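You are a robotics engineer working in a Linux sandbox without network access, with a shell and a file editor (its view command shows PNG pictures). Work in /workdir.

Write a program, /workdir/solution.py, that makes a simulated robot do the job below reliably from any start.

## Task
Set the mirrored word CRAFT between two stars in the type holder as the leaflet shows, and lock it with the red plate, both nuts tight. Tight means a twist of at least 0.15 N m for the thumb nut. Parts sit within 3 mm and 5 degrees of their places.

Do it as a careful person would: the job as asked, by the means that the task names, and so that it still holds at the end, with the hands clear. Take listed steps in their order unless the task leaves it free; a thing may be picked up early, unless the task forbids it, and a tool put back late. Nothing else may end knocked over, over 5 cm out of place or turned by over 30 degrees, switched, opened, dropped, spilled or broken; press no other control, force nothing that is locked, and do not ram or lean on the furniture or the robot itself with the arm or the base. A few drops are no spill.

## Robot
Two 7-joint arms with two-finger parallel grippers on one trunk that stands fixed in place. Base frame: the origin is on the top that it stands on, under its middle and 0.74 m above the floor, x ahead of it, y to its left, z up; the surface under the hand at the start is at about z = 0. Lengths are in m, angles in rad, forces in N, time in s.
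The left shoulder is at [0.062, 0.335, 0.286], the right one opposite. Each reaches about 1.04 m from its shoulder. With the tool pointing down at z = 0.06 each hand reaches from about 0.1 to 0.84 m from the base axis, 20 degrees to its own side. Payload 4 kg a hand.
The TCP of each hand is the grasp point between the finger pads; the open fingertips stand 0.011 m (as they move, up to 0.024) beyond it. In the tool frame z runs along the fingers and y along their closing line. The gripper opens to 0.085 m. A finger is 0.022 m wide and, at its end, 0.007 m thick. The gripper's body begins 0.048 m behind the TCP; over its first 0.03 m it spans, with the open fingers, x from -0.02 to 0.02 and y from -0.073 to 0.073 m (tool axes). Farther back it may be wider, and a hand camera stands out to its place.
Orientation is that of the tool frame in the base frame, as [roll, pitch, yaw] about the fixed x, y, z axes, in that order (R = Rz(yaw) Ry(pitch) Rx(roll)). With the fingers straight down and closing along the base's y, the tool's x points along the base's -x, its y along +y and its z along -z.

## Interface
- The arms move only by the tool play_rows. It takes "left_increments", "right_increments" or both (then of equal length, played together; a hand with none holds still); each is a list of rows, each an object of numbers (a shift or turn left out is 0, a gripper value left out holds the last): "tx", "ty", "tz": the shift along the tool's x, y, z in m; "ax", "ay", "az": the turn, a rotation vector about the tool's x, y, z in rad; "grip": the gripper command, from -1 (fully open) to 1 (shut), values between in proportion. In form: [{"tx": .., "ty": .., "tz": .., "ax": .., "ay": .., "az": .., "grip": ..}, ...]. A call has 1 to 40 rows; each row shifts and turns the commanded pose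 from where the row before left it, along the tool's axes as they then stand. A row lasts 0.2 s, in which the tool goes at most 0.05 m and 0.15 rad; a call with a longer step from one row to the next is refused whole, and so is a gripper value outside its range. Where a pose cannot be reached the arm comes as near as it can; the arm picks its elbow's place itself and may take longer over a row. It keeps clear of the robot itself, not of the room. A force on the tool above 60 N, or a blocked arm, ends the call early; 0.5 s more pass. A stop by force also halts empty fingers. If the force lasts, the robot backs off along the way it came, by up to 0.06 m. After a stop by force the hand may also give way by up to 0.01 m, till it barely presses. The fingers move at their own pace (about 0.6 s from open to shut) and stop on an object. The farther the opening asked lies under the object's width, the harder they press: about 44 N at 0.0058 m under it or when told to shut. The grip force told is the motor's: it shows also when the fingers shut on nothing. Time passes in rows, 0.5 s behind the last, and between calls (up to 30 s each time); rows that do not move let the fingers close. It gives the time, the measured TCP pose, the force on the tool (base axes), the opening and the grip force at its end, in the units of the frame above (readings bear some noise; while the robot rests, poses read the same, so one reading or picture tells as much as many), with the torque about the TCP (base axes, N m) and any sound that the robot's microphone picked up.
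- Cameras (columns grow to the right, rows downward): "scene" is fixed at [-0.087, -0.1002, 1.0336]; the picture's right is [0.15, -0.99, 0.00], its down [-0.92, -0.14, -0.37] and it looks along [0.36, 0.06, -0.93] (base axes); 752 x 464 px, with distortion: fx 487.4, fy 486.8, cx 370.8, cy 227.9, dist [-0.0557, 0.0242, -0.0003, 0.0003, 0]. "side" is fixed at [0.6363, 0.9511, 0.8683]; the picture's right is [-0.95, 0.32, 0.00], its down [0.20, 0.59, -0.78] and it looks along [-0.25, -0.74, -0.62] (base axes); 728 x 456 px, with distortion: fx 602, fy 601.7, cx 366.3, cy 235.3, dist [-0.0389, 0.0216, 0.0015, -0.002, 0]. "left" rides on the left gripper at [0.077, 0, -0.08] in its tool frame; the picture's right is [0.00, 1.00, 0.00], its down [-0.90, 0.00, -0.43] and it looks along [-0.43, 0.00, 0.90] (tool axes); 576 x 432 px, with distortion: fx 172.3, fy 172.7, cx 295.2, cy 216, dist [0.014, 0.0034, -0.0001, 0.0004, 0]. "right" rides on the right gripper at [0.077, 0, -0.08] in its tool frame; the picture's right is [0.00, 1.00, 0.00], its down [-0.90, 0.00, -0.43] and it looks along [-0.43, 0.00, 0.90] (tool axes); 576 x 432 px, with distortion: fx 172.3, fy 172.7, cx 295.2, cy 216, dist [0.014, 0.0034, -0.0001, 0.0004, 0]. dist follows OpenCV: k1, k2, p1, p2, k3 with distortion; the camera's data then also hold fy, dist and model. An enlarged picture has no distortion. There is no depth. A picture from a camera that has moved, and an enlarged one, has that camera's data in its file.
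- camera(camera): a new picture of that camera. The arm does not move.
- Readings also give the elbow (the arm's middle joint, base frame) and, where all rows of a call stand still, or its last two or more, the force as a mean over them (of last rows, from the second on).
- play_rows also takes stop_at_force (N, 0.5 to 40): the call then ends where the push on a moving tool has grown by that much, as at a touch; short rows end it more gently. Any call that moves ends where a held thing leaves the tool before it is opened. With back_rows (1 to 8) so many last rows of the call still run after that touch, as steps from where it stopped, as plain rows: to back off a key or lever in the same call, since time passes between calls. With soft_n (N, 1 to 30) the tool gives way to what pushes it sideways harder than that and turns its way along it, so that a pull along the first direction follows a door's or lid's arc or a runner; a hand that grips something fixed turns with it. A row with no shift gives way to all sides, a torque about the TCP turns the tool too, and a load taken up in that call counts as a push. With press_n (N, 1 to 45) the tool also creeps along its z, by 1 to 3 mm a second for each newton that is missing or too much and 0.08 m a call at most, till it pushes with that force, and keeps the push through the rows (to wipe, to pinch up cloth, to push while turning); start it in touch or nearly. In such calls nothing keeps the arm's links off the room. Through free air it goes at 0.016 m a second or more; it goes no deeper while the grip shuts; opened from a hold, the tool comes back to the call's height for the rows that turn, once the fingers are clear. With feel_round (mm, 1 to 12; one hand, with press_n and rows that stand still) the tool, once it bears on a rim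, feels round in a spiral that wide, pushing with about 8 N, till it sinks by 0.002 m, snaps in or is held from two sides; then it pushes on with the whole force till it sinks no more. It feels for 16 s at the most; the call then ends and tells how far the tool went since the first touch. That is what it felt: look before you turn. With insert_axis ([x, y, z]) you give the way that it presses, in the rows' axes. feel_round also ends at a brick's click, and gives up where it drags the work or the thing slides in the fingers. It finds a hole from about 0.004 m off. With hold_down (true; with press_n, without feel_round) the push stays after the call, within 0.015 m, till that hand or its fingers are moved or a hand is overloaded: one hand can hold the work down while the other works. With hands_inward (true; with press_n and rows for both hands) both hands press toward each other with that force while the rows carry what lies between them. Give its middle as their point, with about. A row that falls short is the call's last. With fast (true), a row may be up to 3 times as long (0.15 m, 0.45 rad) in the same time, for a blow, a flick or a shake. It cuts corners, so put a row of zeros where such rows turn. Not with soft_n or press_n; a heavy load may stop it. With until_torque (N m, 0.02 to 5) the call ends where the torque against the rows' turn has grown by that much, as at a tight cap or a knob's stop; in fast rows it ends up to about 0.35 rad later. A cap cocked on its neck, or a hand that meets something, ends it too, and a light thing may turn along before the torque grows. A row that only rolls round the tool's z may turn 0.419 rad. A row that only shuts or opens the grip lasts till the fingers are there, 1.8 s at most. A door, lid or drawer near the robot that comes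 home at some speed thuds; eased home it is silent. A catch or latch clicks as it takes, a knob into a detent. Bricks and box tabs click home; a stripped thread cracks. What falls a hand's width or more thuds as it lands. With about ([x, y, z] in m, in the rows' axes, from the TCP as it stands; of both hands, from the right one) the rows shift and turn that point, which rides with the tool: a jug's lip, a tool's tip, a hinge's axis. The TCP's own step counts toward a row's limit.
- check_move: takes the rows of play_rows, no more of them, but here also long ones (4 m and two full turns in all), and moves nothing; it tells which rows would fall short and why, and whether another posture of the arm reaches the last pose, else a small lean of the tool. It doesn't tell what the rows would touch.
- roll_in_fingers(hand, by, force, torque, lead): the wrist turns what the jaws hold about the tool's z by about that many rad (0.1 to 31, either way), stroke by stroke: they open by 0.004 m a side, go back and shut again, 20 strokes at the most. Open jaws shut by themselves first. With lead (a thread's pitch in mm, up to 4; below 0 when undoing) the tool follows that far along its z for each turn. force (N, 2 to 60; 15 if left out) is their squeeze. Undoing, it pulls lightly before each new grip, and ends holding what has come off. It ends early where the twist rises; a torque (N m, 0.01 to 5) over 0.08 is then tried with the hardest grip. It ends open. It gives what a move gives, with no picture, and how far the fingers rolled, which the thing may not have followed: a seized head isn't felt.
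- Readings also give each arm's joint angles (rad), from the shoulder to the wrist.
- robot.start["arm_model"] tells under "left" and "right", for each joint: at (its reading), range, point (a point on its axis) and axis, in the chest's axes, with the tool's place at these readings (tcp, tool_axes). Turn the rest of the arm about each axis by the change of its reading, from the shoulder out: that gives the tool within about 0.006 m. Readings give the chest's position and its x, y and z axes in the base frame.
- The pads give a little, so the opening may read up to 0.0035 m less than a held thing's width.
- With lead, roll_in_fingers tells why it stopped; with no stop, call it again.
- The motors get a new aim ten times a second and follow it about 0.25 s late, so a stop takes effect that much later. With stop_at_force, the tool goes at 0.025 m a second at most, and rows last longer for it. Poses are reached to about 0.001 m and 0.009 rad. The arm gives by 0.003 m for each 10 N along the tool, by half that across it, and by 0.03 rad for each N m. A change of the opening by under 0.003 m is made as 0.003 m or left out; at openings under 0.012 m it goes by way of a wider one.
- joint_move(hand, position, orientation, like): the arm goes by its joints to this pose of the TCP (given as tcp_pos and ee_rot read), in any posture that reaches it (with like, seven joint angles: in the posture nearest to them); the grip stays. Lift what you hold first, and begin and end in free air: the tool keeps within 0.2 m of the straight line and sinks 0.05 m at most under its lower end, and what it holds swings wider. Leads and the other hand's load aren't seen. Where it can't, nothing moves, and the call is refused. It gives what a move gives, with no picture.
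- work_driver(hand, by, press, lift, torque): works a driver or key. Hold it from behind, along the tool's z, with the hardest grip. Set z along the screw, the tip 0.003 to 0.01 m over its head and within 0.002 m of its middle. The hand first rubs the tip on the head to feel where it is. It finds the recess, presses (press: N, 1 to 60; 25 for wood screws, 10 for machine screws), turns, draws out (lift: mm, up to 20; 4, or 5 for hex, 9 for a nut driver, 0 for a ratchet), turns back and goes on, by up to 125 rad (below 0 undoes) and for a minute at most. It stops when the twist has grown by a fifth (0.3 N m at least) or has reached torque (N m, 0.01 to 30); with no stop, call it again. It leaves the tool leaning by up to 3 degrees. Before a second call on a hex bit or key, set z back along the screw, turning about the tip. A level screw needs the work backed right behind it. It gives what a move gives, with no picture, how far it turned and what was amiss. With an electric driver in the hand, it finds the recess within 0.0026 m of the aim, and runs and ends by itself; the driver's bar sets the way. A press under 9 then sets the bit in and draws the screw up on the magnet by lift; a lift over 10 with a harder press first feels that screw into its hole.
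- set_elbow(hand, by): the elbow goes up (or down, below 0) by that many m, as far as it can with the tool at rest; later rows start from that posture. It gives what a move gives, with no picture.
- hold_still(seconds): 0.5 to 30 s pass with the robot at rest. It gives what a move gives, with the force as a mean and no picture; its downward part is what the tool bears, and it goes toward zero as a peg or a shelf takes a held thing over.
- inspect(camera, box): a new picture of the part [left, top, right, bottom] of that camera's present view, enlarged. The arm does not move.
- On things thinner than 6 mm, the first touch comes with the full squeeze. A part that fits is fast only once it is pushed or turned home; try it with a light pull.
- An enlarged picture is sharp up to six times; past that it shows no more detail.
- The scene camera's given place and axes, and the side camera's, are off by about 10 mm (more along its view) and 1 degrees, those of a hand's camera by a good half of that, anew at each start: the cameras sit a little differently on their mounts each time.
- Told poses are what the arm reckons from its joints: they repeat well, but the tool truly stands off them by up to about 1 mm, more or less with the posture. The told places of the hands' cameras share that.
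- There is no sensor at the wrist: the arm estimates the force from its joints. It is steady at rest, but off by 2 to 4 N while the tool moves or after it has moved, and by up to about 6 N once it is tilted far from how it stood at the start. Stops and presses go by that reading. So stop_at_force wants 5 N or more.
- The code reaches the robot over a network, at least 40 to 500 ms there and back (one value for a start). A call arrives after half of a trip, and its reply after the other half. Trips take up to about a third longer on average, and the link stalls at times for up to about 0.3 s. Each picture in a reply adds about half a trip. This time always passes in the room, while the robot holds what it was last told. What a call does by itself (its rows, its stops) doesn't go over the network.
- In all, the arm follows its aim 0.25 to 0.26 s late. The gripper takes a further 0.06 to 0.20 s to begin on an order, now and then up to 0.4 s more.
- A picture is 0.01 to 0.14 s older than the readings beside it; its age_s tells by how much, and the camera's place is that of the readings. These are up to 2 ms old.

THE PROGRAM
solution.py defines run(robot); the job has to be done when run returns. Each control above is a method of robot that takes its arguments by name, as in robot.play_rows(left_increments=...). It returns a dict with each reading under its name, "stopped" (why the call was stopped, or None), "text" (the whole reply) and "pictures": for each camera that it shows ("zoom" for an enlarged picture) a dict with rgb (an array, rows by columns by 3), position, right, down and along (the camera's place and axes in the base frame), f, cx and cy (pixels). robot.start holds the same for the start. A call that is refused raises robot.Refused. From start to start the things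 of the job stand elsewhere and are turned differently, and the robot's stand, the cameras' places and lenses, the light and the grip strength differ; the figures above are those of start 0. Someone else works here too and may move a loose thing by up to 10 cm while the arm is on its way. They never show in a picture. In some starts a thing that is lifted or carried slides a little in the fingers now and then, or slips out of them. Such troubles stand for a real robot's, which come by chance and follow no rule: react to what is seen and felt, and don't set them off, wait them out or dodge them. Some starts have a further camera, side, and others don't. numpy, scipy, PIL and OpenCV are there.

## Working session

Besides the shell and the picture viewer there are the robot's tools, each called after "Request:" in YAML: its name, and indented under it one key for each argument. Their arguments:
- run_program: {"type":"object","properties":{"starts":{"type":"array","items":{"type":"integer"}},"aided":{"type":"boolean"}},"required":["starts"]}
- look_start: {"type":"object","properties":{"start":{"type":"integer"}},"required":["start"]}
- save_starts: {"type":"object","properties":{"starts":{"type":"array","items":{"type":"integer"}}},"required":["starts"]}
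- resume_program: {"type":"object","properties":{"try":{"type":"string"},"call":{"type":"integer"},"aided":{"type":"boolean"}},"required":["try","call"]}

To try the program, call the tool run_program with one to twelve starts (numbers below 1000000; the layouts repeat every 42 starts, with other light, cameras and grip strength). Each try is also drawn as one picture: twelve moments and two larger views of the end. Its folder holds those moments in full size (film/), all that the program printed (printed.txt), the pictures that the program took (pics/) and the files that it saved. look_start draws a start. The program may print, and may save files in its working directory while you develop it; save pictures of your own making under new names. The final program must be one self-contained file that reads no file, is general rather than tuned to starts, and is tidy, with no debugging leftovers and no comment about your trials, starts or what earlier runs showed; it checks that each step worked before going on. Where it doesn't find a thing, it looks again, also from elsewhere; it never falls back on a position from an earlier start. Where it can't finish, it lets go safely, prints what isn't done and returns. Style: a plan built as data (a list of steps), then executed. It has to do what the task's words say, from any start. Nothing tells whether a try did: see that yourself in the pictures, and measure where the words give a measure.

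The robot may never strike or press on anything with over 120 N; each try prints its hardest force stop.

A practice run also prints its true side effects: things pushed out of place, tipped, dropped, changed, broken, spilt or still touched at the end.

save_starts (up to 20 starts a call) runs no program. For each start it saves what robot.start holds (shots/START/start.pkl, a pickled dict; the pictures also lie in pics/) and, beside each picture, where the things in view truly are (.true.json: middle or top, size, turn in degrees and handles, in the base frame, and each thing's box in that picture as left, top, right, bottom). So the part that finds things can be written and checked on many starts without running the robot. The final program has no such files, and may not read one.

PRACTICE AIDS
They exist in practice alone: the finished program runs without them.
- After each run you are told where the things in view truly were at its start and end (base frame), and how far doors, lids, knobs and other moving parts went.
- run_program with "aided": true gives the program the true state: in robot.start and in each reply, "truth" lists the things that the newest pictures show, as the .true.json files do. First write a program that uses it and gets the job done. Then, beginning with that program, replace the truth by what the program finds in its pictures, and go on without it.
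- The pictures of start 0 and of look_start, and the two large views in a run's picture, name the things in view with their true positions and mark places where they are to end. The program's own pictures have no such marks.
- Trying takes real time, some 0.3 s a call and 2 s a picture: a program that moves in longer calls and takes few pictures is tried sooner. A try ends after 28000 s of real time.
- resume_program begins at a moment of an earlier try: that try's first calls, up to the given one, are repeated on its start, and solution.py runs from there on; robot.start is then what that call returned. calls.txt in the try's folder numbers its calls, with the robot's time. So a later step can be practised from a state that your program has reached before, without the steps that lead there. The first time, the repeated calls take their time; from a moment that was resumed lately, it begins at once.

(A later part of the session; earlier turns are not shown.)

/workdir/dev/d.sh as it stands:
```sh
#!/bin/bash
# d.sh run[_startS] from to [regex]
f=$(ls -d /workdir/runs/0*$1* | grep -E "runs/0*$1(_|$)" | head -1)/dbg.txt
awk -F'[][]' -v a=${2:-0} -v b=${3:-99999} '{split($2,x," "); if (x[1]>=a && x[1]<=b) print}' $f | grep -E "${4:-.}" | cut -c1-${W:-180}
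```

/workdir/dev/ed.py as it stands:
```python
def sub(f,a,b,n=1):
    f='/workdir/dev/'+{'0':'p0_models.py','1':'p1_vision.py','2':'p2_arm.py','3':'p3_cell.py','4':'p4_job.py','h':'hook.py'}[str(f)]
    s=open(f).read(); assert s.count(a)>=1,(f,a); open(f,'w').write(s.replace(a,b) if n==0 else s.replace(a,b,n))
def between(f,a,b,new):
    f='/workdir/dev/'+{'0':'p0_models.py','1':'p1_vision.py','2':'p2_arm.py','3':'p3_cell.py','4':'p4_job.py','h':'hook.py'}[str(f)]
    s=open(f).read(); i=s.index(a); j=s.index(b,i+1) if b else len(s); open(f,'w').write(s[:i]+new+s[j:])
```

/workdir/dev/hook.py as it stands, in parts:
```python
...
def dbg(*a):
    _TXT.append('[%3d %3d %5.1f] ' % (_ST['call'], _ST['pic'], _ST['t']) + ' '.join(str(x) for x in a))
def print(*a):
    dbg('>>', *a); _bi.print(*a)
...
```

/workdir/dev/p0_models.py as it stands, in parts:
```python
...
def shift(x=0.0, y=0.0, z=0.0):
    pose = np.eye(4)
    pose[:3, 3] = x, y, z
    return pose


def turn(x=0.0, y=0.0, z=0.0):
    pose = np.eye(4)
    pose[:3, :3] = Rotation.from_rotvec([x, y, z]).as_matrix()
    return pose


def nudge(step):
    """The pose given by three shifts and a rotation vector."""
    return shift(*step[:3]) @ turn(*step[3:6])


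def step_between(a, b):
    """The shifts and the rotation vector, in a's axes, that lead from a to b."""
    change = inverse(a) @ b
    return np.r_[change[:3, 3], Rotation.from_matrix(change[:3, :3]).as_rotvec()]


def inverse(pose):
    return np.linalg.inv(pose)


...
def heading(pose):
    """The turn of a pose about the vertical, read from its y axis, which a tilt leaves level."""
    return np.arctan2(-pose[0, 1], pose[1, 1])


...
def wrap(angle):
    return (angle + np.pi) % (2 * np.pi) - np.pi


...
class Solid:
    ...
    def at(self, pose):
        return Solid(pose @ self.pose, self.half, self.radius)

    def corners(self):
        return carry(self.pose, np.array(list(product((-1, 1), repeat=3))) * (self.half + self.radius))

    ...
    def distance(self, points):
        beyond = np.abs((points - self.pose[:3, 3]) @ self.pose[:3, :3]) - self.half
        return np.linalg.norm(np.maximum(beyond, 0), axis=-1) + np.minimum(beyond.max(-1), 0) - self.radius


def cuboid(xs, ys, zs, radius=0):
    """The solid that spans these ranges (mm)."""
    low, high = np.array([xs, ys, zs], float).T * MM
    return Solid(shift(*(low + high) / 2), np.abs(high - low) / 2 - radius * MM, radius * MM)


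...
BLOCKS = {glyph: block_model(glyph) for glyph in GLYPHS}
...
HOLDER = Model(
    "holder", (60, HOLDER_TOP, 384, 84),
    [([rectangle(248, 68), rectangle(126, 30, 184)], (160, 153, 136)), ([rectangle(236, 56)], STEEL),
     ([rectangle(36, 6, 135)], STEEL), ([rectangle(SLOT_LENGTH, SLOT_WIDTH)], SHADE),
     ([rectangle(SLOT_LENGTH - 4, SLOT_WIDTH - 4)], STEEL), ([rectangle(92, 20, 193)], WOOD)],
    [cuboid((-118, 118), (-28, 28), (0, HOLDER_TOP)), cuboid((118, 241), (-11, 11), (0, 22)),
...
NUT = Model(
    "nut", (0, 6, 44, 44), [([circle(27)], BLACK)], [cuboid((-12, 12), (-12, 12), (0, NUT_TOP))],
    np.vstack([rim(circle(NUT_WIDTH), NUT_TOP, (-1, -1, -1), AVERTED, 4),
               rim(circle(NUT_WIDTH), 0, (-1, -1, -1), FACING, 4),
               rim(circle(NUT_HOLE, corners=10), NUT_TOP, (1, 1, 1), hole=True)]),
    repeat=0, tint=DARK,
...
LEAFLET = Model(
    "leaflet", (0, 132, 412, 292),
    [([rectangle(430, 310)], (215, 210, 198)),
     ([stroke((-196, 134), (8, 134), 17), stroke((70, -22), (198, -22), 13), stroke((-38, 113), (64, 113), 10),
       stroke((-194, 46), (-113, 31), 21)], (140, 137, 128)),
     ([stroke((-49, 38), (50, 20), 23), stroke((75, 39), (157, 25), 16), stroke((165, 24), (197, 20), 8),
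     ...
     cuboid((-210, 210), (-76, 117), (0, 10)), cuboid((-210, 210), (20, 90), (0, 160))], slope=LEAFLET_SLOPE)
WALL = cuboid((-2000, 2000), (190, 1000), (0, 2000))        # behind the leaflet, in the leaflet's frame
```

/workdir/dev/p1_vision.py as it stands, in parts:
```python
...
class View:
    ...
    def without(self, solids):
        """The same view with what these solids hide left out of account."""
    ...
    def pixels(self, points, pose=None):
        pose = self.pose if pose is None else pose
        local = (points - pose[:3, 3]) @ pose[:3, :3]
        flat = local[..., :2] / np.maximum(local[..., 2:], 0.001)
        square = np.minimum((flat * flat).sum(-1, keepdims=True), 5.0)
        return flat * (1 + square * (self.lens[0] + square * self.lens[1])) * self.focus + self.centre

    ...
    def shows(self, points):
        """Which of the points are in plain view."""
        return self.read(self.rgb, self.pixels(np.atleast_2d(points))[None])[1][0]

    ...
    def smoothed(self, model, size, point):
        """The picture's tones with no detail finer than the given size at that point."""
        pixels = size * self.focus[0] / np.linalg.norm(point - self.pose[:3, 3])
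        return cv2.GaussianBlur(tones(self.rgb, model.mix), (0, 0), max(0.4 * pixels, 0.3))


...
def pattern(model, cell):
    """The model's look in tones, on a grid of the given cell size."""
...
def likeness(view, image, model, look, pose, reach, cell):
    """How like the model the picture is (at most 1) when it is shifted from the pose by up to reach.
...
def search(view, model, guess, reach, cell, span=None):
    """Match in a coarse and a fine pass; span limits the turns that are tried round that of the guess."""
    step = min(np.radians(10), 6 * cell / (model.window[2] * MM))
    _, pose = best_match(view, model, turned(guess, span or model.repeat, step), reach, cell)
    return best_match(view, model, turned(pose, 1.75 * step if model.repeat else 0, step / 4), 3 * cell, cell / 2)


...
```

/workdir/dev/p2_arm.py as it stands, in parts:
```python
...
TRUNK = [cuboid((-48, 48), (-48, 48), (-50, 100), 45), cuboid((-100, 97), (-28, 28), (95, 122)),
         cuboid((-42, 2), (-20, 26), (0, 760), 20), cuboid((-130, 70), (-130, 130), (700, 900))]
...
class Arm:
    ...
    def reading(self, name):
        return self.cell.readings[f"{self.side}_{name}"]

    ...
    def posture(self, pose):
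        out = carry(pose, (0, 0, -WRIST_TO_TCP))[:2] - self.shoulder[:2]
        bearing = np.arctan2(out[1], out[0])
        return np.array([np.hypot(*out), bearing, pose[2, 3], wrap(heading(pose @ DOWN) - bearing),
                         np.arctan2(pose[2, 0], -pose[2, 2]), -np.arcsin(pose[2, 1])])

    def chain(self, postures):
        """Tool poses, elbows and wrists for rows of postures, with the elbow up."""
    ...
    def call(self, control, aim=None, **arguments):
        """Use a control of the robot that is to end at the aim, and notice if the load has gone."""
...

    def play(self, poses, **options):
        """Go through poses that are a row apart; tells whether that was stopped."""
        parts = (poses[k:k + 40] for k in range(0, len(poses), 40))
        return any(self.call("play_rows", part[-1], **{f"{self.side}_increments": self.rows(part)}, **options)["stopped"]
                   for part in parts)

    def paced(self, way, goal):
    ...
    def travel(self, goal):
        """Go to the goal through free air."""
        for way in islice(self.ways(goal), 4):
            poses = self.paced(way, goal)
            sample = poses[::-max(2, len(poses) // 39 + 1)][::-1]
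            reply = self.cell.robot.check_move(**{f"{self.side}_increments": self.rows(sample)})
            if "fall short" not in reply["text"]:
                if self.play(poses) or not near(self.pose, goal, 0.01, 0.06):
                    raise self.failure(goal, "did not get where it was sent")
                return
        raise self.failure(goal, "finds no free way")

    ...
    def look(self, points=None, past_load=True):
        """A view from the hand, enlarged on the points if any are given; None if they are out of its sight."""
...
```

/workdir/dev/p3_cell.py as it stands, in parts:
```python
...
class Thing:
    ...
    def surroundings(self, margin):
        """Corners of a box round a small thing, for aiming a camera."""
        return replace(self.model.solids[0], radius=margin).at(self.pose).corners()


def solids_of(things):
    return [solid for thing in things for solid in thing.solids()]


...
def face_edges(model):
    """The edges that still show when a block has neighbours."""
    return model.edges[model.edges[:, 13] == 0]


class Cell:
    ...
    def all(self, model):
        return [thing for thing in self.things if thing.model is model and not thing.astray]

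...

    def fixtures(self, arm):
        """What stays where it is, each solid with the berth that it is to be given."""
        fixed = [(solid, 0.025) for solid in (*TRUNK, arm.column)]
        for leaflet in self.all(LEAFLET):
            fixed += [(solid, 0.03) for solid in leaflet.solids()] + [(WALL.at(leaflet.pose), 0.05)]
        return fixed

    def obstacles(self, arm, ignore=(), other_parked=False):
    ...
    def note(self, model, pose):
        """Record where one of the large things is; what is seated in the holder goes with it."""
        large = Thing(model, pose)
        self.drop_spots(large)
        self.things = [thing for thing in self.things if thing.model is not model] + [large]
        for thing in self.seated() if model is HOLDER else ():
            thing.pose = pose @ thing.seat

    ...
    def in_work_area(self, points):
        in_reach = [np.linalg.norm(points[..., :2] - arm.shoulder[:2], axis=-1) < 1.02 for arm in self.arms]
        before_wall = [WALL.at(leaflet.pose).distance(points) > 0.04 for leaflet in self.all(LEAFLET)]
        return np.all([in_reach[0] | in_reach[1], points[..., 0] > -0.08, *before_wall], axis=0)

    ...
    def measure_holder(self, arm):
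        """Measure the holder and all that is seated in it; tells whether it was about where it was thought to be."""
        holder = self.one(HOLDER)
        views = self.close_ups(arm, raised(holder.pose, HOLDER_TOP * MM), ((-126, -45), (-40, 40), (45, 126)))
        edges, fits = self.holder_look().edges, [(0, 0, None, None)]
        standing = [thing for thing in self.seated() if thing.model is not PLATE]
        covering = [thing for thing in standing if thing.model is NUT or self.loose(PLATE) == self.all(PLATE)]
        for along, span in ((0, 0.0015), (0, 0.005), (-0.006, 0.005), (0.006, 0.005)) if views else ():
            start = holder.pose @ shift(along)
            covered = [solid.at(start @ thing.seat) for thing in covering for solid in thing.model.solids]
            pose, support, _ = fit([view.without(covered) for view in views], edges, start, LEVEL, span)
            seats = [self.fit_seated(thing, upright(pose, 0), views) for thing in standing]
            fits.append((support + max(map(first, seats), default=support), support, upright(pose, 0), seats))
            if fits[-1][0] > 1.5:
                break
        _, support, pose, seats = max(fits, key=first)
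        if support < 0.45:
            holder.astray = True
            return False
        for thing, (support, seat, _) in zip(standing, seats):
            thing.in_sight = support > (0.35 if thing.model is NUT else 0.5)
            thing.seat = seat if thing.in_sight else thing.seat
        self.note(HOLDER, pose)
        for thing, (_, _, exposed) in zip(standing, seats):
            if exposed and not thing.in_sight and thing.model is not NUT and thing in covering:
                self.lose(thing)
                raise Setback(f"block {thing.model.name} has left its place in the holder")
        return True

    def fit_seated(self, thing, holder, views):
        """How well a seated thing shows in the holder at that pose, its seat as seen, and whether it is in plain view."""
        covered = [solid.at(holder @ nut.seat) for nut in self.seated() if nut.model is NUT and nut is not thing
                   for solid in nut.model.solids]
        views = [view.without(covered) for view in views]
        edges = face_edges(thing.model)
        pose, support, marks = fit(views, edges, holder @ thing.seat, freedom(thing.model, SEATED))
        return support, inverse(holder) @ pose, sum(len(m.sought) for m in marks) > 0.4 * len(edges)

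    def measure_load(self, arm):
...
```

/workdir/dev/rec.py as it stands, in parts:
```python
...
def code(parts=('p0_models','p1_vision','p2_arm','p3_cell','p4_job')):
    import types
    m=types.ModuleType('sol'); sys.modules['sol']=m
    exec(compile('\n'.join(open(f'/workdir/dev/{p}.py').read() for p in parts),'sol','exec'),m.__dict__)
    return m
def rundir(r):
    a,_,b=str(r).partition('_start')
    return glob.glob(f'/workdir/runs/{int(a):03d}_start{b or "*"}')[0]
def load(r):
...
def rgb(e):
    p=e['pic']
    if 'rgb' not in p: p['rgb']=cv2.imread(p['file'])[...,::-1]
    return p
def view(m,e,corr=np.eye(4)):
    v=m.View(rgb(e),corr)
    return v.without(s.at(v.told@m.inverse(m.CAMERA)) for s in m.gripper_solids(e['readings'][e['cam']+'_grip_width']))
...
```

```bash
cd /workdir/dev; grep -l set_elbow ../runs/*/calls.txt | head; python3 - <<'E'
import pickle
s=pickle.load(open('/workdir/shots/0/start.pkl','rb'))
import json
print(json.dumps(s['arm_model'],indent=None)[:3000])
E
```

```text
{"left": {"at": [0.3358, 0.64333, -0.4002, 0.99868, 0.23597, 1.54008, 2.47313], "range": [[-3.05433, 3.05433], [-2.19911, 2.19911], [-3.05433, 3.05433], [0.03491, 2.53073], [-3.05433, 3.05433], [-2.04204, 2.04204], [-3.05433, 3.05433]], "point": [[0.06, 0.33, -0.1283], [0.0618, 0.3351, 0.0], [0.183, 0.2995, 0.1684], [0.2983, 0.2531, 0.3382], [0.4579, 0.1189, 0.3332], [0.5408, 0.053, 0.3299], [0.5406, 0.0529, 0.1624]], "axis": [[0.0, 0.0, -1.0], [0.3295, 0.9442, 0.0], [0.5663, -0.1976, 0.8001], [0.5977, 0.7669, -0.2337], [0.7837, -0.6204, -0.0313], [0.6207, 0.7841, 0.0001], [-0.0003, 0.0004, -1.0]], "slides": [false, false, false, false, false, false, false], "tcp": [0.5406, 0.053, 0.0204], "tool_axes": [[-1.0, 0.0012, 0.0003], [0.0012, 1.0, 0.0004], [-0.0003, 0.0004,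 -1.0]]}, "right": {"at": [0.53564, 0.30631, 1.07093, 1.60553, -0.2721, 1.39207, -2.57646], "range": [[-3.05433, 3.05433], [-2.19911, 2.19911], [-3.05433, 3.05433], [0.03491, 2.53073], [-3.05433, 3.05433], [-2.04204, 2.04204], [-3.05433, 3.05433]], "point": [[0.06, -0.33, -0.1283], [0.0627, -0.3346, 0.0], [0.1205, -0.3077, 0.2006], [0.1781, -0.27, 0.3995], [0.3544, -0.3744, 0.3608], [0.4426, -0.43, 0.342], [0.4427, -0.4299, 0.1746]], "axis": [[0.0, 0.0, 1.0], [-0.5104, 0.8599, 0.0], [-0.2593, -0.1539, -0.9535], [0.4749, 0.8393, -0.2646], [-0.8315, 0.5264, 0.1776], [0.5349, 0.8449, -0.0002], [-0.0001, 0.0003, 1.0]], "slides": [false, false, false, false, false, false, false], "tcp": [0.4427, -0.4299, 0.0325], "tool_axes": [[-1.0, -0.0008, 0.0], [-0.0008, 1.0, -0.0003], [0.0001, -0.0003, -1.0]]}}
```

```bash
cd /workdir/runs; grep -n -B14 -A12 'did not close' 040_start33/dbg.txt | cut -c1-220; echo ======; grep -n -B24 -A3 'block \* is no longer' 040_start25/dbg.txt | cut -c1-220
```

```text
464-[368 107 470.6] measure_holder True (230.3 5.7 0.0|-89.9) seats plate(0.0 0.0 20.0|-0.0) A(-3.2 0.3 12.0|-0.0) *(-57.2 0.2 12.0|-0.0) *(56.3 0.1 12.0|-0.0) C(37.6 0.2 12.0|-0.1) T(-40.2 0.2 12.0|-0.3) F(-22.7 0.2 12.
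465-[368 107 470.6] >> Done: lay the plate on
466-[368 107 470.6] STEP 12 at call 368
467-[368 107 470.6] choose nut (133.4 -165.0 0.0|-0.0) left final True q [ 0.5  -1.42  0.03  1.42  0.   -0.  ] goal (-102.0 0.0 28.0|-0.0) 
468-[370 107 477.3] travel right (283.8 -612.0 200.0|-51.6) err [0.04 -1.01 -0.90|-3.6 0.0 -3.0] j [-1.18  0.27 -0.35  1.93  0.12  0.95 -0.13] (5.2s)
469-[371 107 478.8] grip 36.0 -> 34.5 
470-[373 107 483.7] travel left (133.4 -165.0 76.8|-0.0) err [-1.05 -0.76 2.82|10.6 2.0 -4.0] j [ 1.57  0.72  0.24  1.63 -0.21  0.82 -1.25] (5.4s)
471-[374 108 483.7]   supports [0.87, 0.32]
472-[374 108 483.7] recognise nut (134.0 -165.6 0.0|-0.0) 
473-[375 108 485.5] straight False (134.0 -165.6 50.8|-0.0) err [0.39 -0.34 1.32|5.6 -4.0 -1.0] F [-1.0, -0.5, 3.6] 
474-[376 108 486.3] straight False (134.0 -165.6 50.8|-0.0) err [0.39 -0.04 1.12|3.6 -4.0 -1.0] F [-1.0, -0.6, 3.7] 
475-[377 108 487.1] straight False (134.0 -165.6 50.8|-0.0) err [0.39 -0.14 -0.08|-0.6 5.0 -2.0] F [-1.4, -0.4, 2.5] 
476-[378 108 489.1] straight False (134.0 -165.6 26.8|-0.0) err [-0.11 0.26 0.52|-0.6 5.0 -2.0] F [-0.3, 0.2, 5.1] 
477-[379 108 490.2] grip 0.0 -> 0.0 
478:[379 108 490.2] >> Setback in 'put a nut on the stud at the free end': the left arm did not close its fingers on the nut
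479-[379 108 490.2] STEP 100 at call 379
480-[380 108 491.4] grip 12.0 -> 11.9 
481-[381 108 492.8] straight False (133.4 -165.4 85.0|0.1) err [0.02 0.13 -0.30|-0.0 -0.0 2.0] F [-0.3, -0.6, -0.1] 
482-[383 108 496.8] travel left (158.9 -92.8 200.0|-108.9) err [-0.58 -0.85 -0.80|1.6 4.0 1.0] j [ 1.15  0.42 -0.26  1.71  0.12  1.03  0.45] (4.2s)
483-[384 109 496.8] find_leaflet 0.29 (525.0 -31.3 0.0|-81.7) 
484-[384 109 496.8] patches nut (43.6 -186.9 0.0|-0.0) (220.0 -118.7 0.0|-0.0) (241.3 -117.3 0.0|-0.0) 
485-[386 109 499.7] travel left (166.7 -111.7 125.0|-77.3) err [-0.26 0.10 1.10|-0.6 -2.0 1.0] j [ 1.26  0.56 -0.11  1.75  0.08  0.84 -0.05] 
486-[389 110 503.7] travel left (189.2 -80.5 125.0|168.9) err [-0.29 0.25 -0.40|0.6 2.0 -0.8] j [ 0.82  0.61 -0.65  1.81  0.47  0.88  1.64] (3.2s)
487-[392 111 507.1] travel left (68.5 -114.0 125.0|-108.9) err [0.10 -0.34 -0.80|-1.6 -1.0 -0.0] j [ 1.38  0.55 -0.25  1.77  0.17  0.84  0.2 ] (3.2s)
488-[393 112 507.1] SIL nut 3 views merit 0.93 centre [  41.95 -185.24    6.24] tilt 6 up [0.1  0.   0.99] (1.1s)
489-[394 113 507.1]   supports [0.54, 0.29]
490-[394 113 507.1] recognise nut (42.0 -185.4 0.0|65.4) 
======
48-[ 35  17  42.3] recognise T (506.1 173.5 0.0|130.5) (5.0s)
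49-[ 36  18  42.3]   supports [0.94, 0.27]
50-[ 36  18  42.3] recognise * (227.2 127.5 0.0|-113.8) 
51-[ 37  19  42.3]   supports [0.85, 0.43]
52-[ 37  19  42.3] recognise R (322.6 404.5 0.0|-20.6) (4.0s)
53-[ 38  20  42.3]   supports [0.96, 0.5]
54-[ 38  20  42.3] recognise A (408.1 150.8 0.0|-34.9) (4.9s)
55-[ 39  21  42.3]   supports [0.87, 0.65, 0.29, 0.25]
56-[ 39  21  42.3] recognise K (321.3 210.3 0.0|-92.9) 
57-[ 40  22  42.3]   supports [0.64]
58-[ 40  22  42.3] recognise L (391.0 270.3 0.0|-87.0) 
59-[ 41  23  42.3]   supports [0.74, 0.42, 0.41]
60-[ 41  23  42.3] recognise F (246.7 1.8 0.0|-25.4) 
61-[ 41  23  42.3] scan KNOWN leaflet(669.6 86.2 0.0|-96.6) plate(457.7 -199.0 12.0|-100.9) holder(345.6 32.6 0.0|-90.4) plate rest(457.7 -199.0 0.0|-100.9) C(450.4 70.1 0.0|140.4) *(425.8 -15.2 0.0|-123.0) T(506.1 173.5
62-[ 43  23  59.9] travel left (283.8 612.0 200.0|51.6) err [0.97 0.41 -0.40|-1.6 0.0 -1.0] j [-0.39  0.28  0.65  1.96 -0.2   0.97  0.23] (4.2s)
63-[ 45  23  63.8] travel right (395.5 -41.3 200.0|40.7) err [0.31 -0.86 1.30|-5.6 -0.0 1.6] j [ 0.24  0.53 -0.72  1.67  0.39  1.09 -0.36] (5.4s)
64-[ 46  24  63.8] search * 0.98 (423.3 -15.3 0.0|-123.0) 
65-[ 46  24  63.8] fit sup 1.00 n [(20, 20)] (423.7 -15.3 2.2|-123.1) d[-0.22 0.26 2.21|0.1 0.1 -0.9] 
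66-[ 48  24  67.2] travel right (424.1 41.3 85.0|-45.1) err [0.35 0.04 1.30|-5.6 -0.0 1.9] j [ 0.65  0.75 -0.23  1.54  0.21  0.88 -1.75] 
67-[ 49  25  67.2] search * 0.98 (423.0 -15.9 0.0|-123.1) 
68-[ 49  25  67.2] fit sup 1.00 n [(20, 20)] (422.5 -15.7 -1.2|-123.0) d[0.17 -0.47 -1.20|1.1 1.0 1.0] 
69-[ 51  25  70.7] travel right (365.0 -65.4 80.0|40.9) err [0.58 0.75 0.10|-1.6 6.0 -3.4] j [ 0.28  0.65 -0.63  1.95  0.58  0.72 -0.54] (4.2s)
70-[ 52  26  70.7] search * 0.25 (387.1 -12.0 0.0|-125.6) 
71-[ 52  26  70.7] fit sup 0.45 n [(9, 20)] (387.3 -11.7 3.9|-125.3) d[-0.35 0.04 3.93|-0.6 -0.1 4.1] 
72:[ 52  26  70.7] >> Setback in 'find the parts': block * is no longer where it was
73-[ 52  26  70.7] STEP 100 at call 52
74-[ 53  26  71.8] straight False (365.9 -65.6 85.0|41.1) err [-0.01 0.51 0.40|-0.0 -2.0 2.0] F [-0.8, -1.6, -1.4] 
75-[ 55  26  73.6] travel right (422.4 41.5 200.0|45.7) err [-0.23 0.30 0.00|-3.6 0.0 -1.3] j [ 0.39  0.7  -0.74  1.39  0.48  1.24 -0.37] 
```

```bash
cd /workdir/dev; mkdir -p bak/040; cp p*.py hook.py bak/040/; python3 - <<'E'
from ed import *
sub(0,'''WALL = cuboid((-2000, 2000), (190, 1000), (0, 2000))        # behind the leaflet, in the leaflet's frame''',
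'''WALL = cuboid((-2000, 2000), (170, 1000), (0, 2000))        # as near as it may be behind the leaflet''')
sub(3,'''    def fixtures(self, arm):
        """What stays where it is, each solid with the berth that it is to be given."""
        fixed = [(solid, 0.025) for solid in (*TRUNK, arm.column)]
        for leaflet in self.all(LEAFLET):
            fixed += [(solid, 0.03) for solid in leaflet.solids()] + [(WALL.at(leaflet.pose), 0.05)]
        return fixed
''','''    def walls(self):
        """The leaflet leans before a wall, which runs square to the robot."""
        return [WALL.at(leaflet.pose @ turn(z=-wrap(4 * heading(leaflet.pose)) / 4)) for leaflet in self.all(LEAFLET)]

    def fixtures(self, arm):
        """What stays where it is, each solid with the berth that it is to be given."""
        return ([(solid, 0.025) for solid in (*TRUNK, arm.column)] + [(wall, 0.04) for wall in self.walls()]
                + [(solid, 0.03) for solid in solids_of(self.all(LEAFLET))])
''')
sub(3,'''        before_wall = [WALL.at(leaflet.pose).distance(points) > 0.04 for leaflet in self.all(LEAFLET)]
''','''        before_wall = [wall.distance(points) > 0.02 for wall in self.walls()]
''')
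sub(2,'''    def play(self, poses, **options):
        """Go through poses that are a row apart; tells whether that was stopped."""
        parts = (poses[k:k + 40] for k in range(0, len(poses), 40))
        return any(self.call("play_rows", part[-1], **{f"{self.side}_increments": self.rows(part)}, **options)["stopped"]
                   for part in parts)
''','''    def elbows(self):
        """Where the elbow is, which swings sideways as the tool turns, and where it would be at its highest."""
        return np.array([self.reading("elbow"), self.chain(self.posture(self.pose)[None])[1][0]])

    def elbow_room(self):
        """What room each of the two elbows has before the wall and the leaflet."""
        solids = self.cell.walls() + solids_of(self.cell.all(LEAFLET))
        return np.min([solid.distance(self.elbows()) for solid in solids] + [np.ones(2)], axis=0) - 0.07

    def lift_elbow(self):
        self.call("set_elbow", self.aim, hand=self.side, by=0.3)

    def play(self, poses, **options):
        """Go through poses that are a row apart, as many a call as the elbow has room for.  Tells of a stop."""
        while poses:
            room, room_above = self.elbow_room()
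            if room < min(0.07, room_above - 0.025):
                self.lift_elbow()
            steps = np.array([step_between(a, b) for a, b in zip([self.aim, *poses], poses[:40])])
            swings = np.cumsum(np.linalg.norm(steps.reshape(-1, 2, 3), axis=2) @ (0.7, 0.15))
            count = max(np.searchsorted(swings, max(self.elbow_room()[0], 0.04)), 1)
            rows = {f"{self.side}_increments": self.rows(poses[:count])}
            if self.call("play_rows", poses[count - 1], **rows, **options)["stopped"]:
                return True
            poses = poses[count:]
        return False
''')
sub(2,'''        """Go to the goal through free air."""
''','''        """Go to the goal through free air."""
        if np.linalg.norm(np.subtract(*self.elbows())) > 0.07 + 0.15 * abs(self.posture(self.pose)[3]):
            self.lift_elbow()
''')
# own close-up for a poorly seen seated thing
sub(3,'''        for thing, (support, seat, _) in zip(standing, seats):
            thing.in_sight = support > (0.35 if thing.model is NUT else 0.5)
            thing.seat = seat if thing.in_sight else thing.seat
        self.note(HOLDER, pose)
        for thing, (_, _, exposed) in zip(standing, seats):
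            if exposed and not thing.in_sight and thing.model is not NUT and thing in covering:
''','''        self.note(HOLDER, pose)
        for thing, (support, seat, exposed) in zip(standing, seats):
            if support < 0.6 and (view := arm.look(thing.surroundings(0.005))):     # it may straddle two views
                support, seat, exposed = max((support, seat, exposed), self.fit_seated(thing, pose, [view]), key=first)
            thing.in_sight = support > (0.35 if thing.model is NUT else 0.5)
            if thing.in_sight:
                thing.seat, thing.pose = seat, pose @ seat
            elif exposed and thing.model is not NUT and thing in covering:
''')
sub(3,'''        return support, inverse(holder) @ pose, sum(len(m.sought) for m in marks) > 0.4 * len(edges)
''','''        sought = np.vstack([m.sought for m in marks])
        return support, inverse(holder) @ pose, len(sought) > 0.4 * len(edges) and (sought[:, 6:8] ** 2).sum(0).min() > 5
''')
E
python3 - <<'E'
import sys; sys.path.insert(0,'/workdir/dev')
import rec, numpy as np
m=rec.code()
for g,b in m.BLOCKS.items():
    e=m.face_edges(b); 
    print(g,len(e),[( (e[(e[:,12]==s)][:,6:8]**2).sum(0)) for s in (1,-1)])
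E
cat t5.py | head -60; cat pm.py
```

```text
* 40 [array([10., 10.]), array([10., 10.])]
C 56 [array([12.53, 15.47]), array([12.53, 15.47])]
R 86 [array([22.85, 20.15]), array([22.85, 20.15])]
A 56 [array([17.2, 10.8]), array([17.2, 10.8])]
F 48 [array([11., 13.]), array([11., 13.])]
T 44 [array([12., 10.]), array([12., 10.])]
K 64 [array([16.54, 15.46]), array([16.54, 15.46])]
L 40 [array([12.,  8.]), array([12.,  8.])]
import sys, time, pickle; sys.path.insert(0,'/workdir/dev')
from rec import *
import glob, json
m=code()
def things(s):
    T={}
    for f in glob.glob(f'/workdir/shots/{s}/**/*.true.json',recursive=True):
        d=json.load(open(f)); d=d if isinstance(d,list) else d.get('things',d)
        for t in d: T[(t['name'],tuple(t['centre']))]=t
    return list(T.values())
class R:
    def __init__(s,k): s.start=pickle.load(open(f'/workdir/shots/{k}/start.pkl','rb'))
def cell_for(s):
    c=m.Cell(R(s))
    for t in things(s):
        n=t['name']; p=m.shift(*t['centre'][:2])@m.turn(z=np.radians(t['yaw']))
        if n=='type holder': c.things.append(m.Thing(m.HOLDER,p@m.shift(-0.0605)))
        elif n=='keeper plate': c.things.append(m.Thing(m.PLATE,m.raised(p,0.012))); c.things.append(m.Thing(m.REST,p))
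        elif n=='thumb nut': c.things.append(m.Thing(m.NUT,m.shift(*t['centre'][:2])))
        elif n=='leaflet': c.things.append(m.Thing(m.LEAFLET,p@m.shift(0,-0.02)))
        elif 'type block' in n: c.things.append(m.Thing(m.BLOCKS['*' if 'star' in n else n.split()[1].upper()],p))
    return c
if __name__=='__main__':
  for s in map(int,sys.argv[1:]):
    c=cell_for(s); out=[]; t0=time.time()
    jobs=[(m.BLOCKS[g],[m.block_seat(i)]) for i,g in enumerate(m.WORD[::-1])]+[(m.PLATE,[m.shift(z=.02)@m.turn(z=y) for y in (0,np.pi)])]
    jobs+=[(m.NUT,[m.shift(e*.102,0,.0325)@m.turn(z=y) for y in np.arange(12)*np.pi/6]) for e in (-1,1)]
    for model,seats in jobs:
        if not c.loose(model) or not c.all(m.HOLDER): out.append(model.name+':unseen'); continue
        w=model.name+':'
        try:
            for _ in range(3):
                th,arm,grip,goal=m.choose(c,model,seats); c.active=arm
                st=m.picking_strain(c,arm,th,th.pose,grip); w+=arm.side[0]
                if grip.final:
                    st2=m.placing_strain(c,arm,th,grip,goal); w+='' if max(st,st2)<1 else '(%.1f,%.1f)'%(st,st2)
                    th.seat=goal; th.pose=c.one(m.HOLDER).pose@goal; break
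                w+='[%d]>'%np.degrees(arm.posture(th.pose@grip.pose)[4]); th.pose=goal
        except m.Setback as e: w+='FAIL'
        out.append(w)
    print(s,' '.join(out),'%.0fs'%(time.time()-t0),flush=True)
# pm.py run cols idx... : montage of pictures by the hook's count
import sys; sys.path.insert(0,'/workdir/dev')
from rec import *
st,L=load(sys.argv[1]); n=int(sys.argv[2]); ims=[]
for k in sys.argv[3:]:
    im=cv2.resize(cv2.imread(L[int(k)-1]['pic']['file']),(512,384),interpolation=cv2.INTER_AREA); cv2.putText(im,k,(5,18),0,0.6,(0,255,255),2); ims.append(im)
while len(ims)%n: ims.append(0*ims[0])
cv2.imwrite('/workdir/v/a.png',np.vstack([np.hstack(ims[i:i+n]) for i in range(0,len(ims),n)]))
```

```bash
cd /workdir/dev; python3 - <<'E'
from ed import *
sub(3,'''support, seat, exposed = max((support, seat, exposed), self.fit_seated(thing, pose, [view]), key=first)''','''support, seat, exposed = self.fit_seated(thing, pose, [view])''')
E
python3 pm.py 40_start20 2 35 38 85 86; W=200 ./d.sh 40_start20 0 110 'travel|spots|>>|recognise nut|small thing' | head -60
```

```text
[  6   4   2.2] >> Done: find the leaflet
[  8   4  13.3] travel right (283.8 -612.0 200.0|-51.6) err [-0.30 0.38 0.20|1.6 5.0 2.0] j [-0.05  0.39  1.14  1.98 -0.42  1.03  0.48] (7.3s)
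[ 10   4  16.6] travel left (440.0 170.0 320.0|91.7) err [-0.79 -0.42 0.10|-5.6 -2.0 5.0] j [ 0.74  0.25  0.45  1.54 -0.11  1.37 -1.88] (3.0s)
[ 11   5  16.6] spots small thing 9 
[ 11   5  16.6] spots nut 0 
[ 14   6  22.9] travel left (409.0 143.7 200.0|-28.1) err [0.11 0.11 1.20|0.6 0.0 3.5] j [ 0.53  0.33  0.06  1.84 -0.02  0.98  0.03] (6.8s)
[ 17   7  26.4] travel left (490.4 138.7 85.0|-115.1) err [-0.85 0.05 1.10|3.6 -0.0 -0.1] j [ 0.22  0.68 -0.3   1.73  0.27  0.78  1.36] (4.5s)
[ 20   8  29.9] travel left (371.3 160.6 80.0|-28.6) err [0.35 0.27 1.10|-0.4 2.0 -1.3] j [ 0.59  0.48  0.13  2.13 -0.11  0.54  0.12] (4.1s)
[ 23   9  31.2] travel left (438.9 123.8 75.0|-28.6) err [-0.24 0.13 0.60|-0.4 -5.0 -1.4] j [ 0.58  0.6   0.12  1.88 -0.11  0.67  0.11] 
[ 26  10  34.5] travel left (451.2 68.6 85.0|57.4) err [-0.37 0.06 0.50|-3.6 0.0 -3.1] j [ 0.95  0.69  0.56  1.75 -0.48  0.83 -1.17] (4.8s)
[ 29  11  36.8] travel left (440.0 170.0 320.0|91.7) err [0.51 -0.29 -0.10|3.6 0.0 1.0] j [ 1.05  0.32  0.9   1.54 -0.25  1.41 -1.73] 
[ 32  14  36.8] spots small thing 8 
[ 32  14  36.8] spots nut 0 
[ 36  18  36.8] recognise small thing (341.8 371.0 0.0|-0.0) (5.0s)
[ 40  22  36.8] scan KNOWN leaflet(594.4 233.7 0.0|-80.0) plate(405.7 -101.5 12.0|105.2) holder(285.3 148.1 0.0|-88.8) plate rest(405.7 -101.5 0.0|105.2) C(437.9 124.5 0.0|-65.1) A(436.6 272.3 0.0|120
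[ 42  22  53.0] travel left (283.8 612.0 200.0|51.6) err [0.36 0.77 -0.70|-1.6 -2.0 -1.0] j [-0.22  0.32  0.88  1.96 -0.29  0.99  0.34] (4.3s)
[ 44  22  58.4] travel right (412.3 93.8 200.0|50.3) err [-0.08 1.59 0.10|-1.6 2.0 1.2] j [ 1.17  0.69  0.55  1.29 -0.36  1.26  0.26] (6.8s)
[ 47  23  62.4] travel right (435.6 189.0 85.0|-35.7) err [-0.74 -0.02 0.80|-5.6 0.0 -2.4] j [ 1.25  1.08  0.79  1.   -0.7   1.31 -1.2 ] (3.4s)
[ 50  24  65.7] travel right (388.7 65.7 80.0|50.3) err [0.06 -1.17 0.70|1.6 5.0 -3.3] j [ 1.15  0.76  0.45  1.59 -0.41  0.88  0.34] (3.0s)
[ 53  25  67.0] travel right (438.2 125.1 75.0|50.3) err [0.30 -0.18 0.70|-2.6 -2.0 -0.7] j [ 1.11  0.92  0.47  1.25 -0.42  1.06  0.28] 
[ 56  26  70.4] travel right (494.8 125.8 85.0|136.2) err [0.04 -0.50 0.80|1.6 2.0 -2.1] j [ 0.85  0.96  0.1   1.05 -0.09  1.14  1.63] (3.7s)
[ 59  27  77.8] travel right (440.0 -170.0 320.0|-91.7) err [-0.21 -0.49 -1.00|1.6 2.0 -1.0] j [ 1.26  0.45  1.31  1.55 -0.43  1.48 -1.53] (6.7s)
[ 60  28  77.8] spots small thing 7 
[ 60  28  77.8] spots nut 1 
[ 61  29  77.8] recognise nut (219.4 -32.2 0.0|-0.0) (3.3s)
[ 61  29  77.8] scan KNOWN leaflet(594.4 233.7 0.0|-80.0) plate(405.7 -101.5 12.0|105.2) holder(285.3 148.1 0.0|-88.8) plate rest(405.7 -101.5 0.0|105.2) C(437.9 124.5 0.0|-65.1) A(436.6 272.3 0.0|120
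[ 63  29  84.0] travel right (283.8 -612.0 200.0|-51.6) err [1.51 -1.89 -0.10|-0.4 0.0 -1.0] j [-0.12  0.36  1.02  1.96 -0.36  1.01  0.41] (3.7s)
[ 65  29  87.7] travel left (580.0 100.0 320.0|91.7) err [-1.59 -0.35 0.10|-3.6 9.0 -1.0] j [ 0.79  0.74  0.92  0.92 -0.56  1.7  -1.7 ] (3.8s)
[ 66  30  87.7] spots small thing 7 
[ 66  30  87.7] spots nut 1 
[ 66  30  87.7] scan KNOWN plate(405.7 -101.5 12.0|105.2) holder(285.3 148.1 0.0|-88.8) plate rest(405.7 -101.5 0.0|105.2) C(437.9 124.5 0.0|-65.1) A(436.6 272.3 0.0|120.8) R(419.9 177.9 0.0|57.5) sma
[ 68  30  92.7] travel left (283.8 612.0 200.0|51.6) err [-0.69 0.57 0.50|-6.6 -3.0 3.0] j [-0.23  0.32  0.87  1.97 -0.3   0.99  0.35] (4.6s)
[ 70  30  96.4] travel right (580.0 -100.0 320.0|-91.7) err [-0.83 -0.98 -0.50|-1.6 7.0 0.0] j [ 0.83  0.79  1.11  0.91 -0.7   1.76 -1.63] (3.6s)
[ 71  31  96.4] spots small thing 5 
[ 71  31  96.4] spots nut 1 
[ 71  31  96.4] scan KNOWN plate(405.7 -101.5 12.0|105.2) holder(285.3 148.1 0.0|-88.8) plate rest(405.7 -101.5 0.0|105.2) C(437.9 124.5 0.0|-65.1) A(436.6 272.3 0.0|120.8) R(419.9 177.9 0.0|57.5) sma
[ 73  31 101.3] travel right (283.8 -612.0 200.0|-51.6) err [-0.14 -0.14 1.50|4.6 -2.0 -3.0] j [-0.13  0.36  1.02  1.97 -0.37  1.01  0.43] (4.2s)
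[ 75  31 106.0] travel left (300.0 0.0 320.0|-0.0) err [0.60 -1.20 1.00|3.6 -3.0 -5.0] j [ 1.18  0.24  0.31  1.55 -0.08  1.37 -0.86] (3.2s)
[ 76  32 106.0] spots small thing 9 
[ 76  32 106.0] spots nut 1 
[ 80  34 113.4] travel left (283.8 612.0 200.0|51.6) err [0.72 0.10 0.90|0.6 -2.0 1.0] j [-0.23  0.32  0.87  1.96 -0.29  0.99  0.34] (4.8s)
[ 82  34 117.3] travel right (300.0 0.0 320.0|-0.0) err [0.20 0.40 -0.20|1.6 5.0 -4.0] j [ 1.39  0.26  0.59  1.56 -0.14  1.37 -0.78] (4.8s)
[ 83  35 117.3] spots small thing 9 
[ 83  35 117.3] spots nut 1 
[ 85  35 122.6] travel right (283.8 -612.0 200.0|-51.6) err [-0.26 0.66 0.10|3.6 2.0 2.0] j [-0.13  0.36  1.02  1.97 -0.36  1.01  0.42] (5.0s)
[ 87  35 127.1] travel left (420.0 20.0 320.0|-80.2) err [-0.45 0.23 0.70|3.6 -5.0 0.0] j [ 0.77  0.4   0.09  1.31 -0.03  1.43  0.72] (4.4s)
[ 88  36 127.1] spots small thing 9 
[ 88  36 127.1] spots nut 1 
[ 89  37 127.1] recognise small thing (399.8 452.2 0.0|-0.0) (3.1s)
[ 91  37 133.7] travel left (283.8 612.0 200.0|51.6) err [-0.22 0.20 2.30|0.4 0.0 1.0] j [-0.23  0.32  0.87  1.97 -0.29  0.98  0.34] (5.5s)
[ 93  37 139.0] travel right (420.0 -20.0 320.0|80.2) err [-0.60 0.61 0.20|1.6 0.0 2.0] j [ 0.9   0.4   0.31  1.32 -0.12  1.44  0.8 ] (4.5s)
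[ 94  38 139.0] spots small thing 4 
[ 94  38 139.0] spots nut 1 
[ 96  38 145.2] travel right (283.8 -612.0 200.0|-51.6) err [-0.17 0.22 0.70|-3.6 -7.0 -3.0] j [-0.12  0.37  1.03  1.96 -0.36  1.02  0.42] (6.0s)
[ 98  38 147.4] travel left (470.0 360.0 320.0|-0.0) err [0.70 0.90 0.70|3.6 2.0 2.0] j [ 0.34  0.26  0.55  1.54 -0.14  1.37  0.22] 
[ 99  39 147.4] spots small thing 7 
[ 99  39 147.4] spots nut 2 
[100  40 147.4] recognise small thing (184.4 855.4 0.0|-0.0) 
[100  40 147.4] scan KNOWN plate(405.7 -101.5 12.0|105.2) holder(285.3 148.1 0.0|-88.8) plate rest(405.7 -101.5 0.0|105.2) C(437.9 124.5 0.0|-65.1) A(436.6 272.3 0.0|120.8) R(419.9 177.9 0.0|57.5) *(3
[102  40 152.2] travel left (283.8 612.0 200.0|51.6) err [0.40 0.98 0.70|-1.6 -0.0 1.0] j [-0.22  0.32  0.87  1.97 -0.3   0.99  0.34] (3.4s)
```

View /workdir/v/a.png

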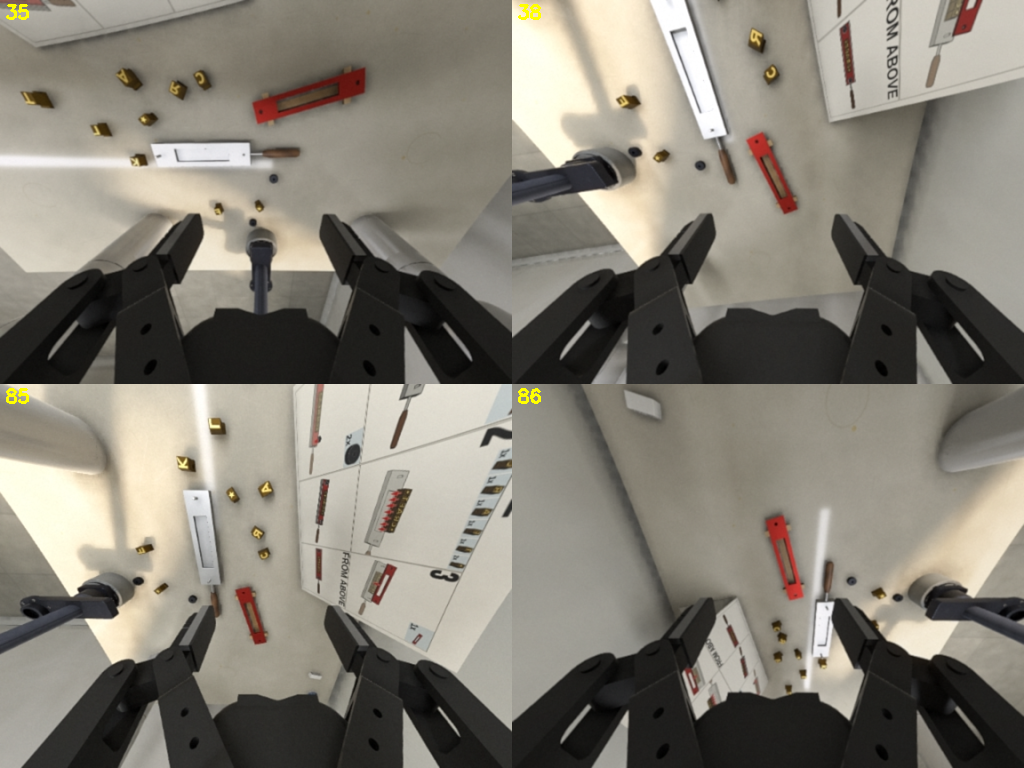

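```bash
cd /workdir/dev; cat > t32.py <<'E'
from rec import *
m=code()
st,L=load('40_start20'); ims=[]
for k in (35,38,85,86):
    e=L[k-1]; v=view(m,e); v2=v.without(m.TRUNK[:3])
    im=(v2.rgb[...,::-1]*(0.5+0.5*v2.clear[...,None])).astype(np.uint8)
    p=v.pixels(np.array([[0.076,0.027,0.006]]))[0].astype(int)
    ims.append(cv2.resize(im[max(p[1]-70,0):,max(p[0]-70,0):][:140,:140],(420,420),interpolation=cv2.INTER_CUBIC))
    for name,vv in(('nomask',v),('mask',v2)):
      for mod in (m.SPOT,m.NUT):
        s,pl=m.likeness(vv,vv.smoothed(mod,0.003,np.array([0.076,0.027,0])),mod,m.pattern(mod,0.003),m.shift(0.076,0.027),0.02,0.003)
        t=np.unravel_index(s.argmax(),s.shape); print(k,name,mod.name,'%.2f'%s.max(),pl[t]*1000, vv.shows(pl[t]+(0,0,0.015)))
cv2.imwrite('/workdir/v/a.png',np.hstack(ims))
E
python3 t32.py; cat t26.py
```

```text
35 nomask small thing 0.23 [97. 30.  0.] [ True]
35 nomask nut 0.85 [88. 30.  0.] [ True]
35 mask small thing 0.14 [97. 30.  0.] [False]
35 mask nut 0.56 [97. 33.  0.] [False]
38 nomask small thing 0.26 [88. 45.  0.] [ True]
38 nomask nut 0.85 [76. 42.  0.] [ True]
38 mask small thing 0.08 [91. 45.  0.] [False]
38 mask nut 0.24 [82. 48.  0.] [False]
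85 nomask small thing 0.31 [94. 36.  0.] [ True]
85 nomask nut 0.84 [82. 30.  0.] [ True]
85 mask small thing 0.02 [97. 39.  0.] [False]
85 mask nut 0.15 [97. 36.  0.] [False]
86 nomask small thing 0.29 [88.  9.  0.] [ True]
86 nomask nut 0.85 [73. 18.  0.] [ True]
86 mask small thing 0.05 [94. 24.  0.] [ True]
86 mask nut 0.10 [82. 30.  0.] [ True]
from t5 import *
from itertools import product
c=cell_for(20); c.things=[t for t in c.things if t.model.name not in 'TFARC*']; th=min(c.all(m.NUT),key=lambda t:t.pose[0,3])
res=[]
for arm in c.arms:
    ob=c.obstacles(arm,[th],other_parked=True); solids,berths=zip(*ob)
    for yaw,lean,off in product(np.arange(24)*15,(-40,-32,-24,-16,0,16,24,32,40,48,56,64,70),(0,)):
        g=m.grip_at(24,2,np.radians(yaw),np.radians(lean),False)
        tool=th.pose@g.pose
        q=np.array([arm.posture(m.hovering(tool,h)) for h in (0,0.0125,0.025,0.05)])
        lim,gap=arm.slack(q,solids+(m.TABLE_TOP,),m.hand_balls(0.036))
        res.append((min(lim.min(),gap[:,:-1].min()),arm.side,yaw,lean,np.round(q[0],2),'lim',lim.min(0).argmin(),round(lim.min(),3),'solid',gap[:,:-1].min(0).argmin(),np.round(gap[:,:-1].min(1)*1e3,0),'table',round(gap[0,-1]*1e3),m.picking_strain(c,arm,th,th.pose,g)))
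for r in sorted(res,key=lambda r:-r[0])[:24]: print('%.1f'%(r[0]*1e3),*r[1:])
```

View /workdir/v/a.png

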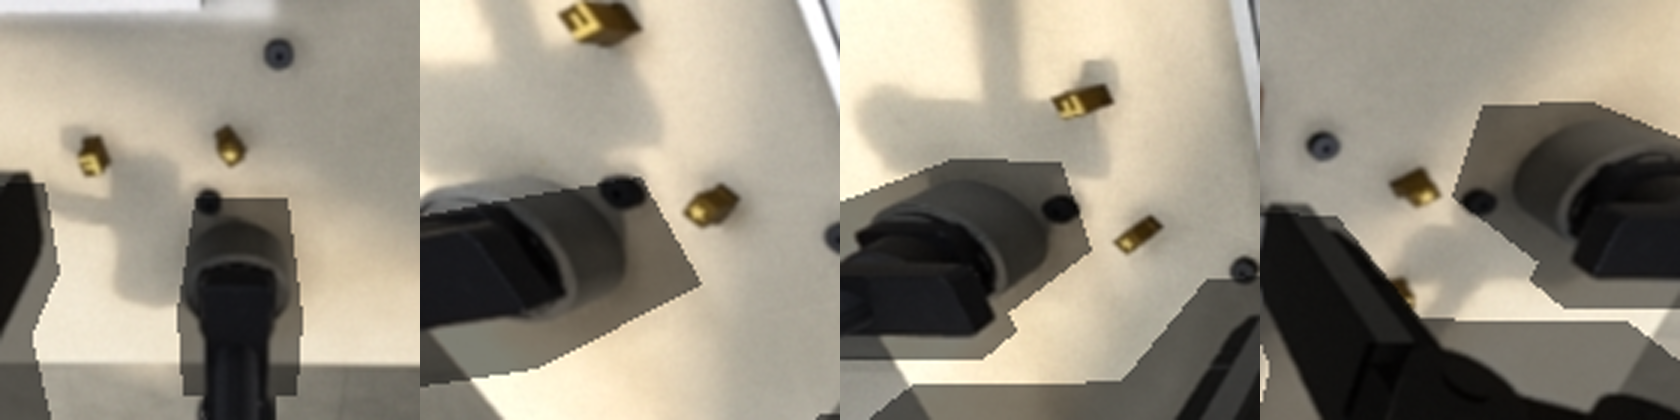

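```bash
cd /workdir/dev; cat > t32.py <<'E'
from rec import *
m=code()
st,L=load('40_start20'); ims=[]
import re
cor={}
for l in open(rundir('40_start20')+'/dbg.txt'):
    r=re.search(r'calibrate (\w+) \[(.*?)\]',l)
    if r: cor[r[1]]=m.nudge(np.array(r[2].replace('|',' ').split(),float)/1000)
POLE=[m.cuboid((-46, 46), (-19, 19), (0, 75)).at(m.turn(z=k * np.pi / 4)) for k in range(4)] + m.TRUNK[1:3]
for k in (32,35,38,85,86,28,30,36):
    e=L[k-1]; v=view(m,e,cor[e['cam']]); v2=v.without(POLE)
    im=np.ascontiguousarray(np.clip(v2.rgb[...,::-1]*1.3,0,255).astype(np.uint8))
    p=v.pixels(np.array([[0.03,0.0,0.04]]))[0].astype(int)
    x0,y0=np.clip(p[0]-60,0,576-120),np.clip(p[1]-60,0,432-120)
    im=cv2.resize(im[y0:,x0:][:120,:120],(480,480),interpolation=cv2.INTER_CUBIC)
    for j,s in enumerate(POLE[3:]):
        s=POLE[:4] if j==0 else [s]
        h=cv2.convexHull(((v.pixels(np.vstack([x.corners() for x in s]))-(x0,y0)+0.5)*4).astype(np.int32)); cv2.polylines(im,[h],True,[(0,255,0),(0,0,255),(255,0,0)][j],1)
    ims.append(im)
    mod=m.NUT; vv=v2
    s,pl=m.likeness(vv,vv.smoothed(mod,0.003,np.array([0.076,0.027,0])),mod,m.pattern(mod,0.003),m.shift(0.076,0.027),0.02,0.003)
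    t=np.unravel_index(s.argmax(),s.shape); print(k,mod.name,'%.2f'%s.max(),pl[t]*1000, vv.shows(pl[t]+(0,0,0.015)))
cv2.imwrite('/workdir/v/a.png',np.vstack([np.hstack(ims[:4]),np.hstack(ims[4:])]))
E
python3 t32.py
```

```text
32 nut 0.84 [76. 30.  0.] [ True]
35 nut 0.87 [73. 27.  0.] [ True]
38 nut 0.86 [76. 27.  0.] [ True]
85 nut 0.84 [73. 30.  0.] [ True]
86 nut 0.86 [70. 27.  0.] [ True]
28 nut 0.87 [73. 24.  0.] [ True]
30 nut 0.80 [70. 27.  0.] [ True]
36 nut 0.86 [76. 27.  0.] [ True]
```

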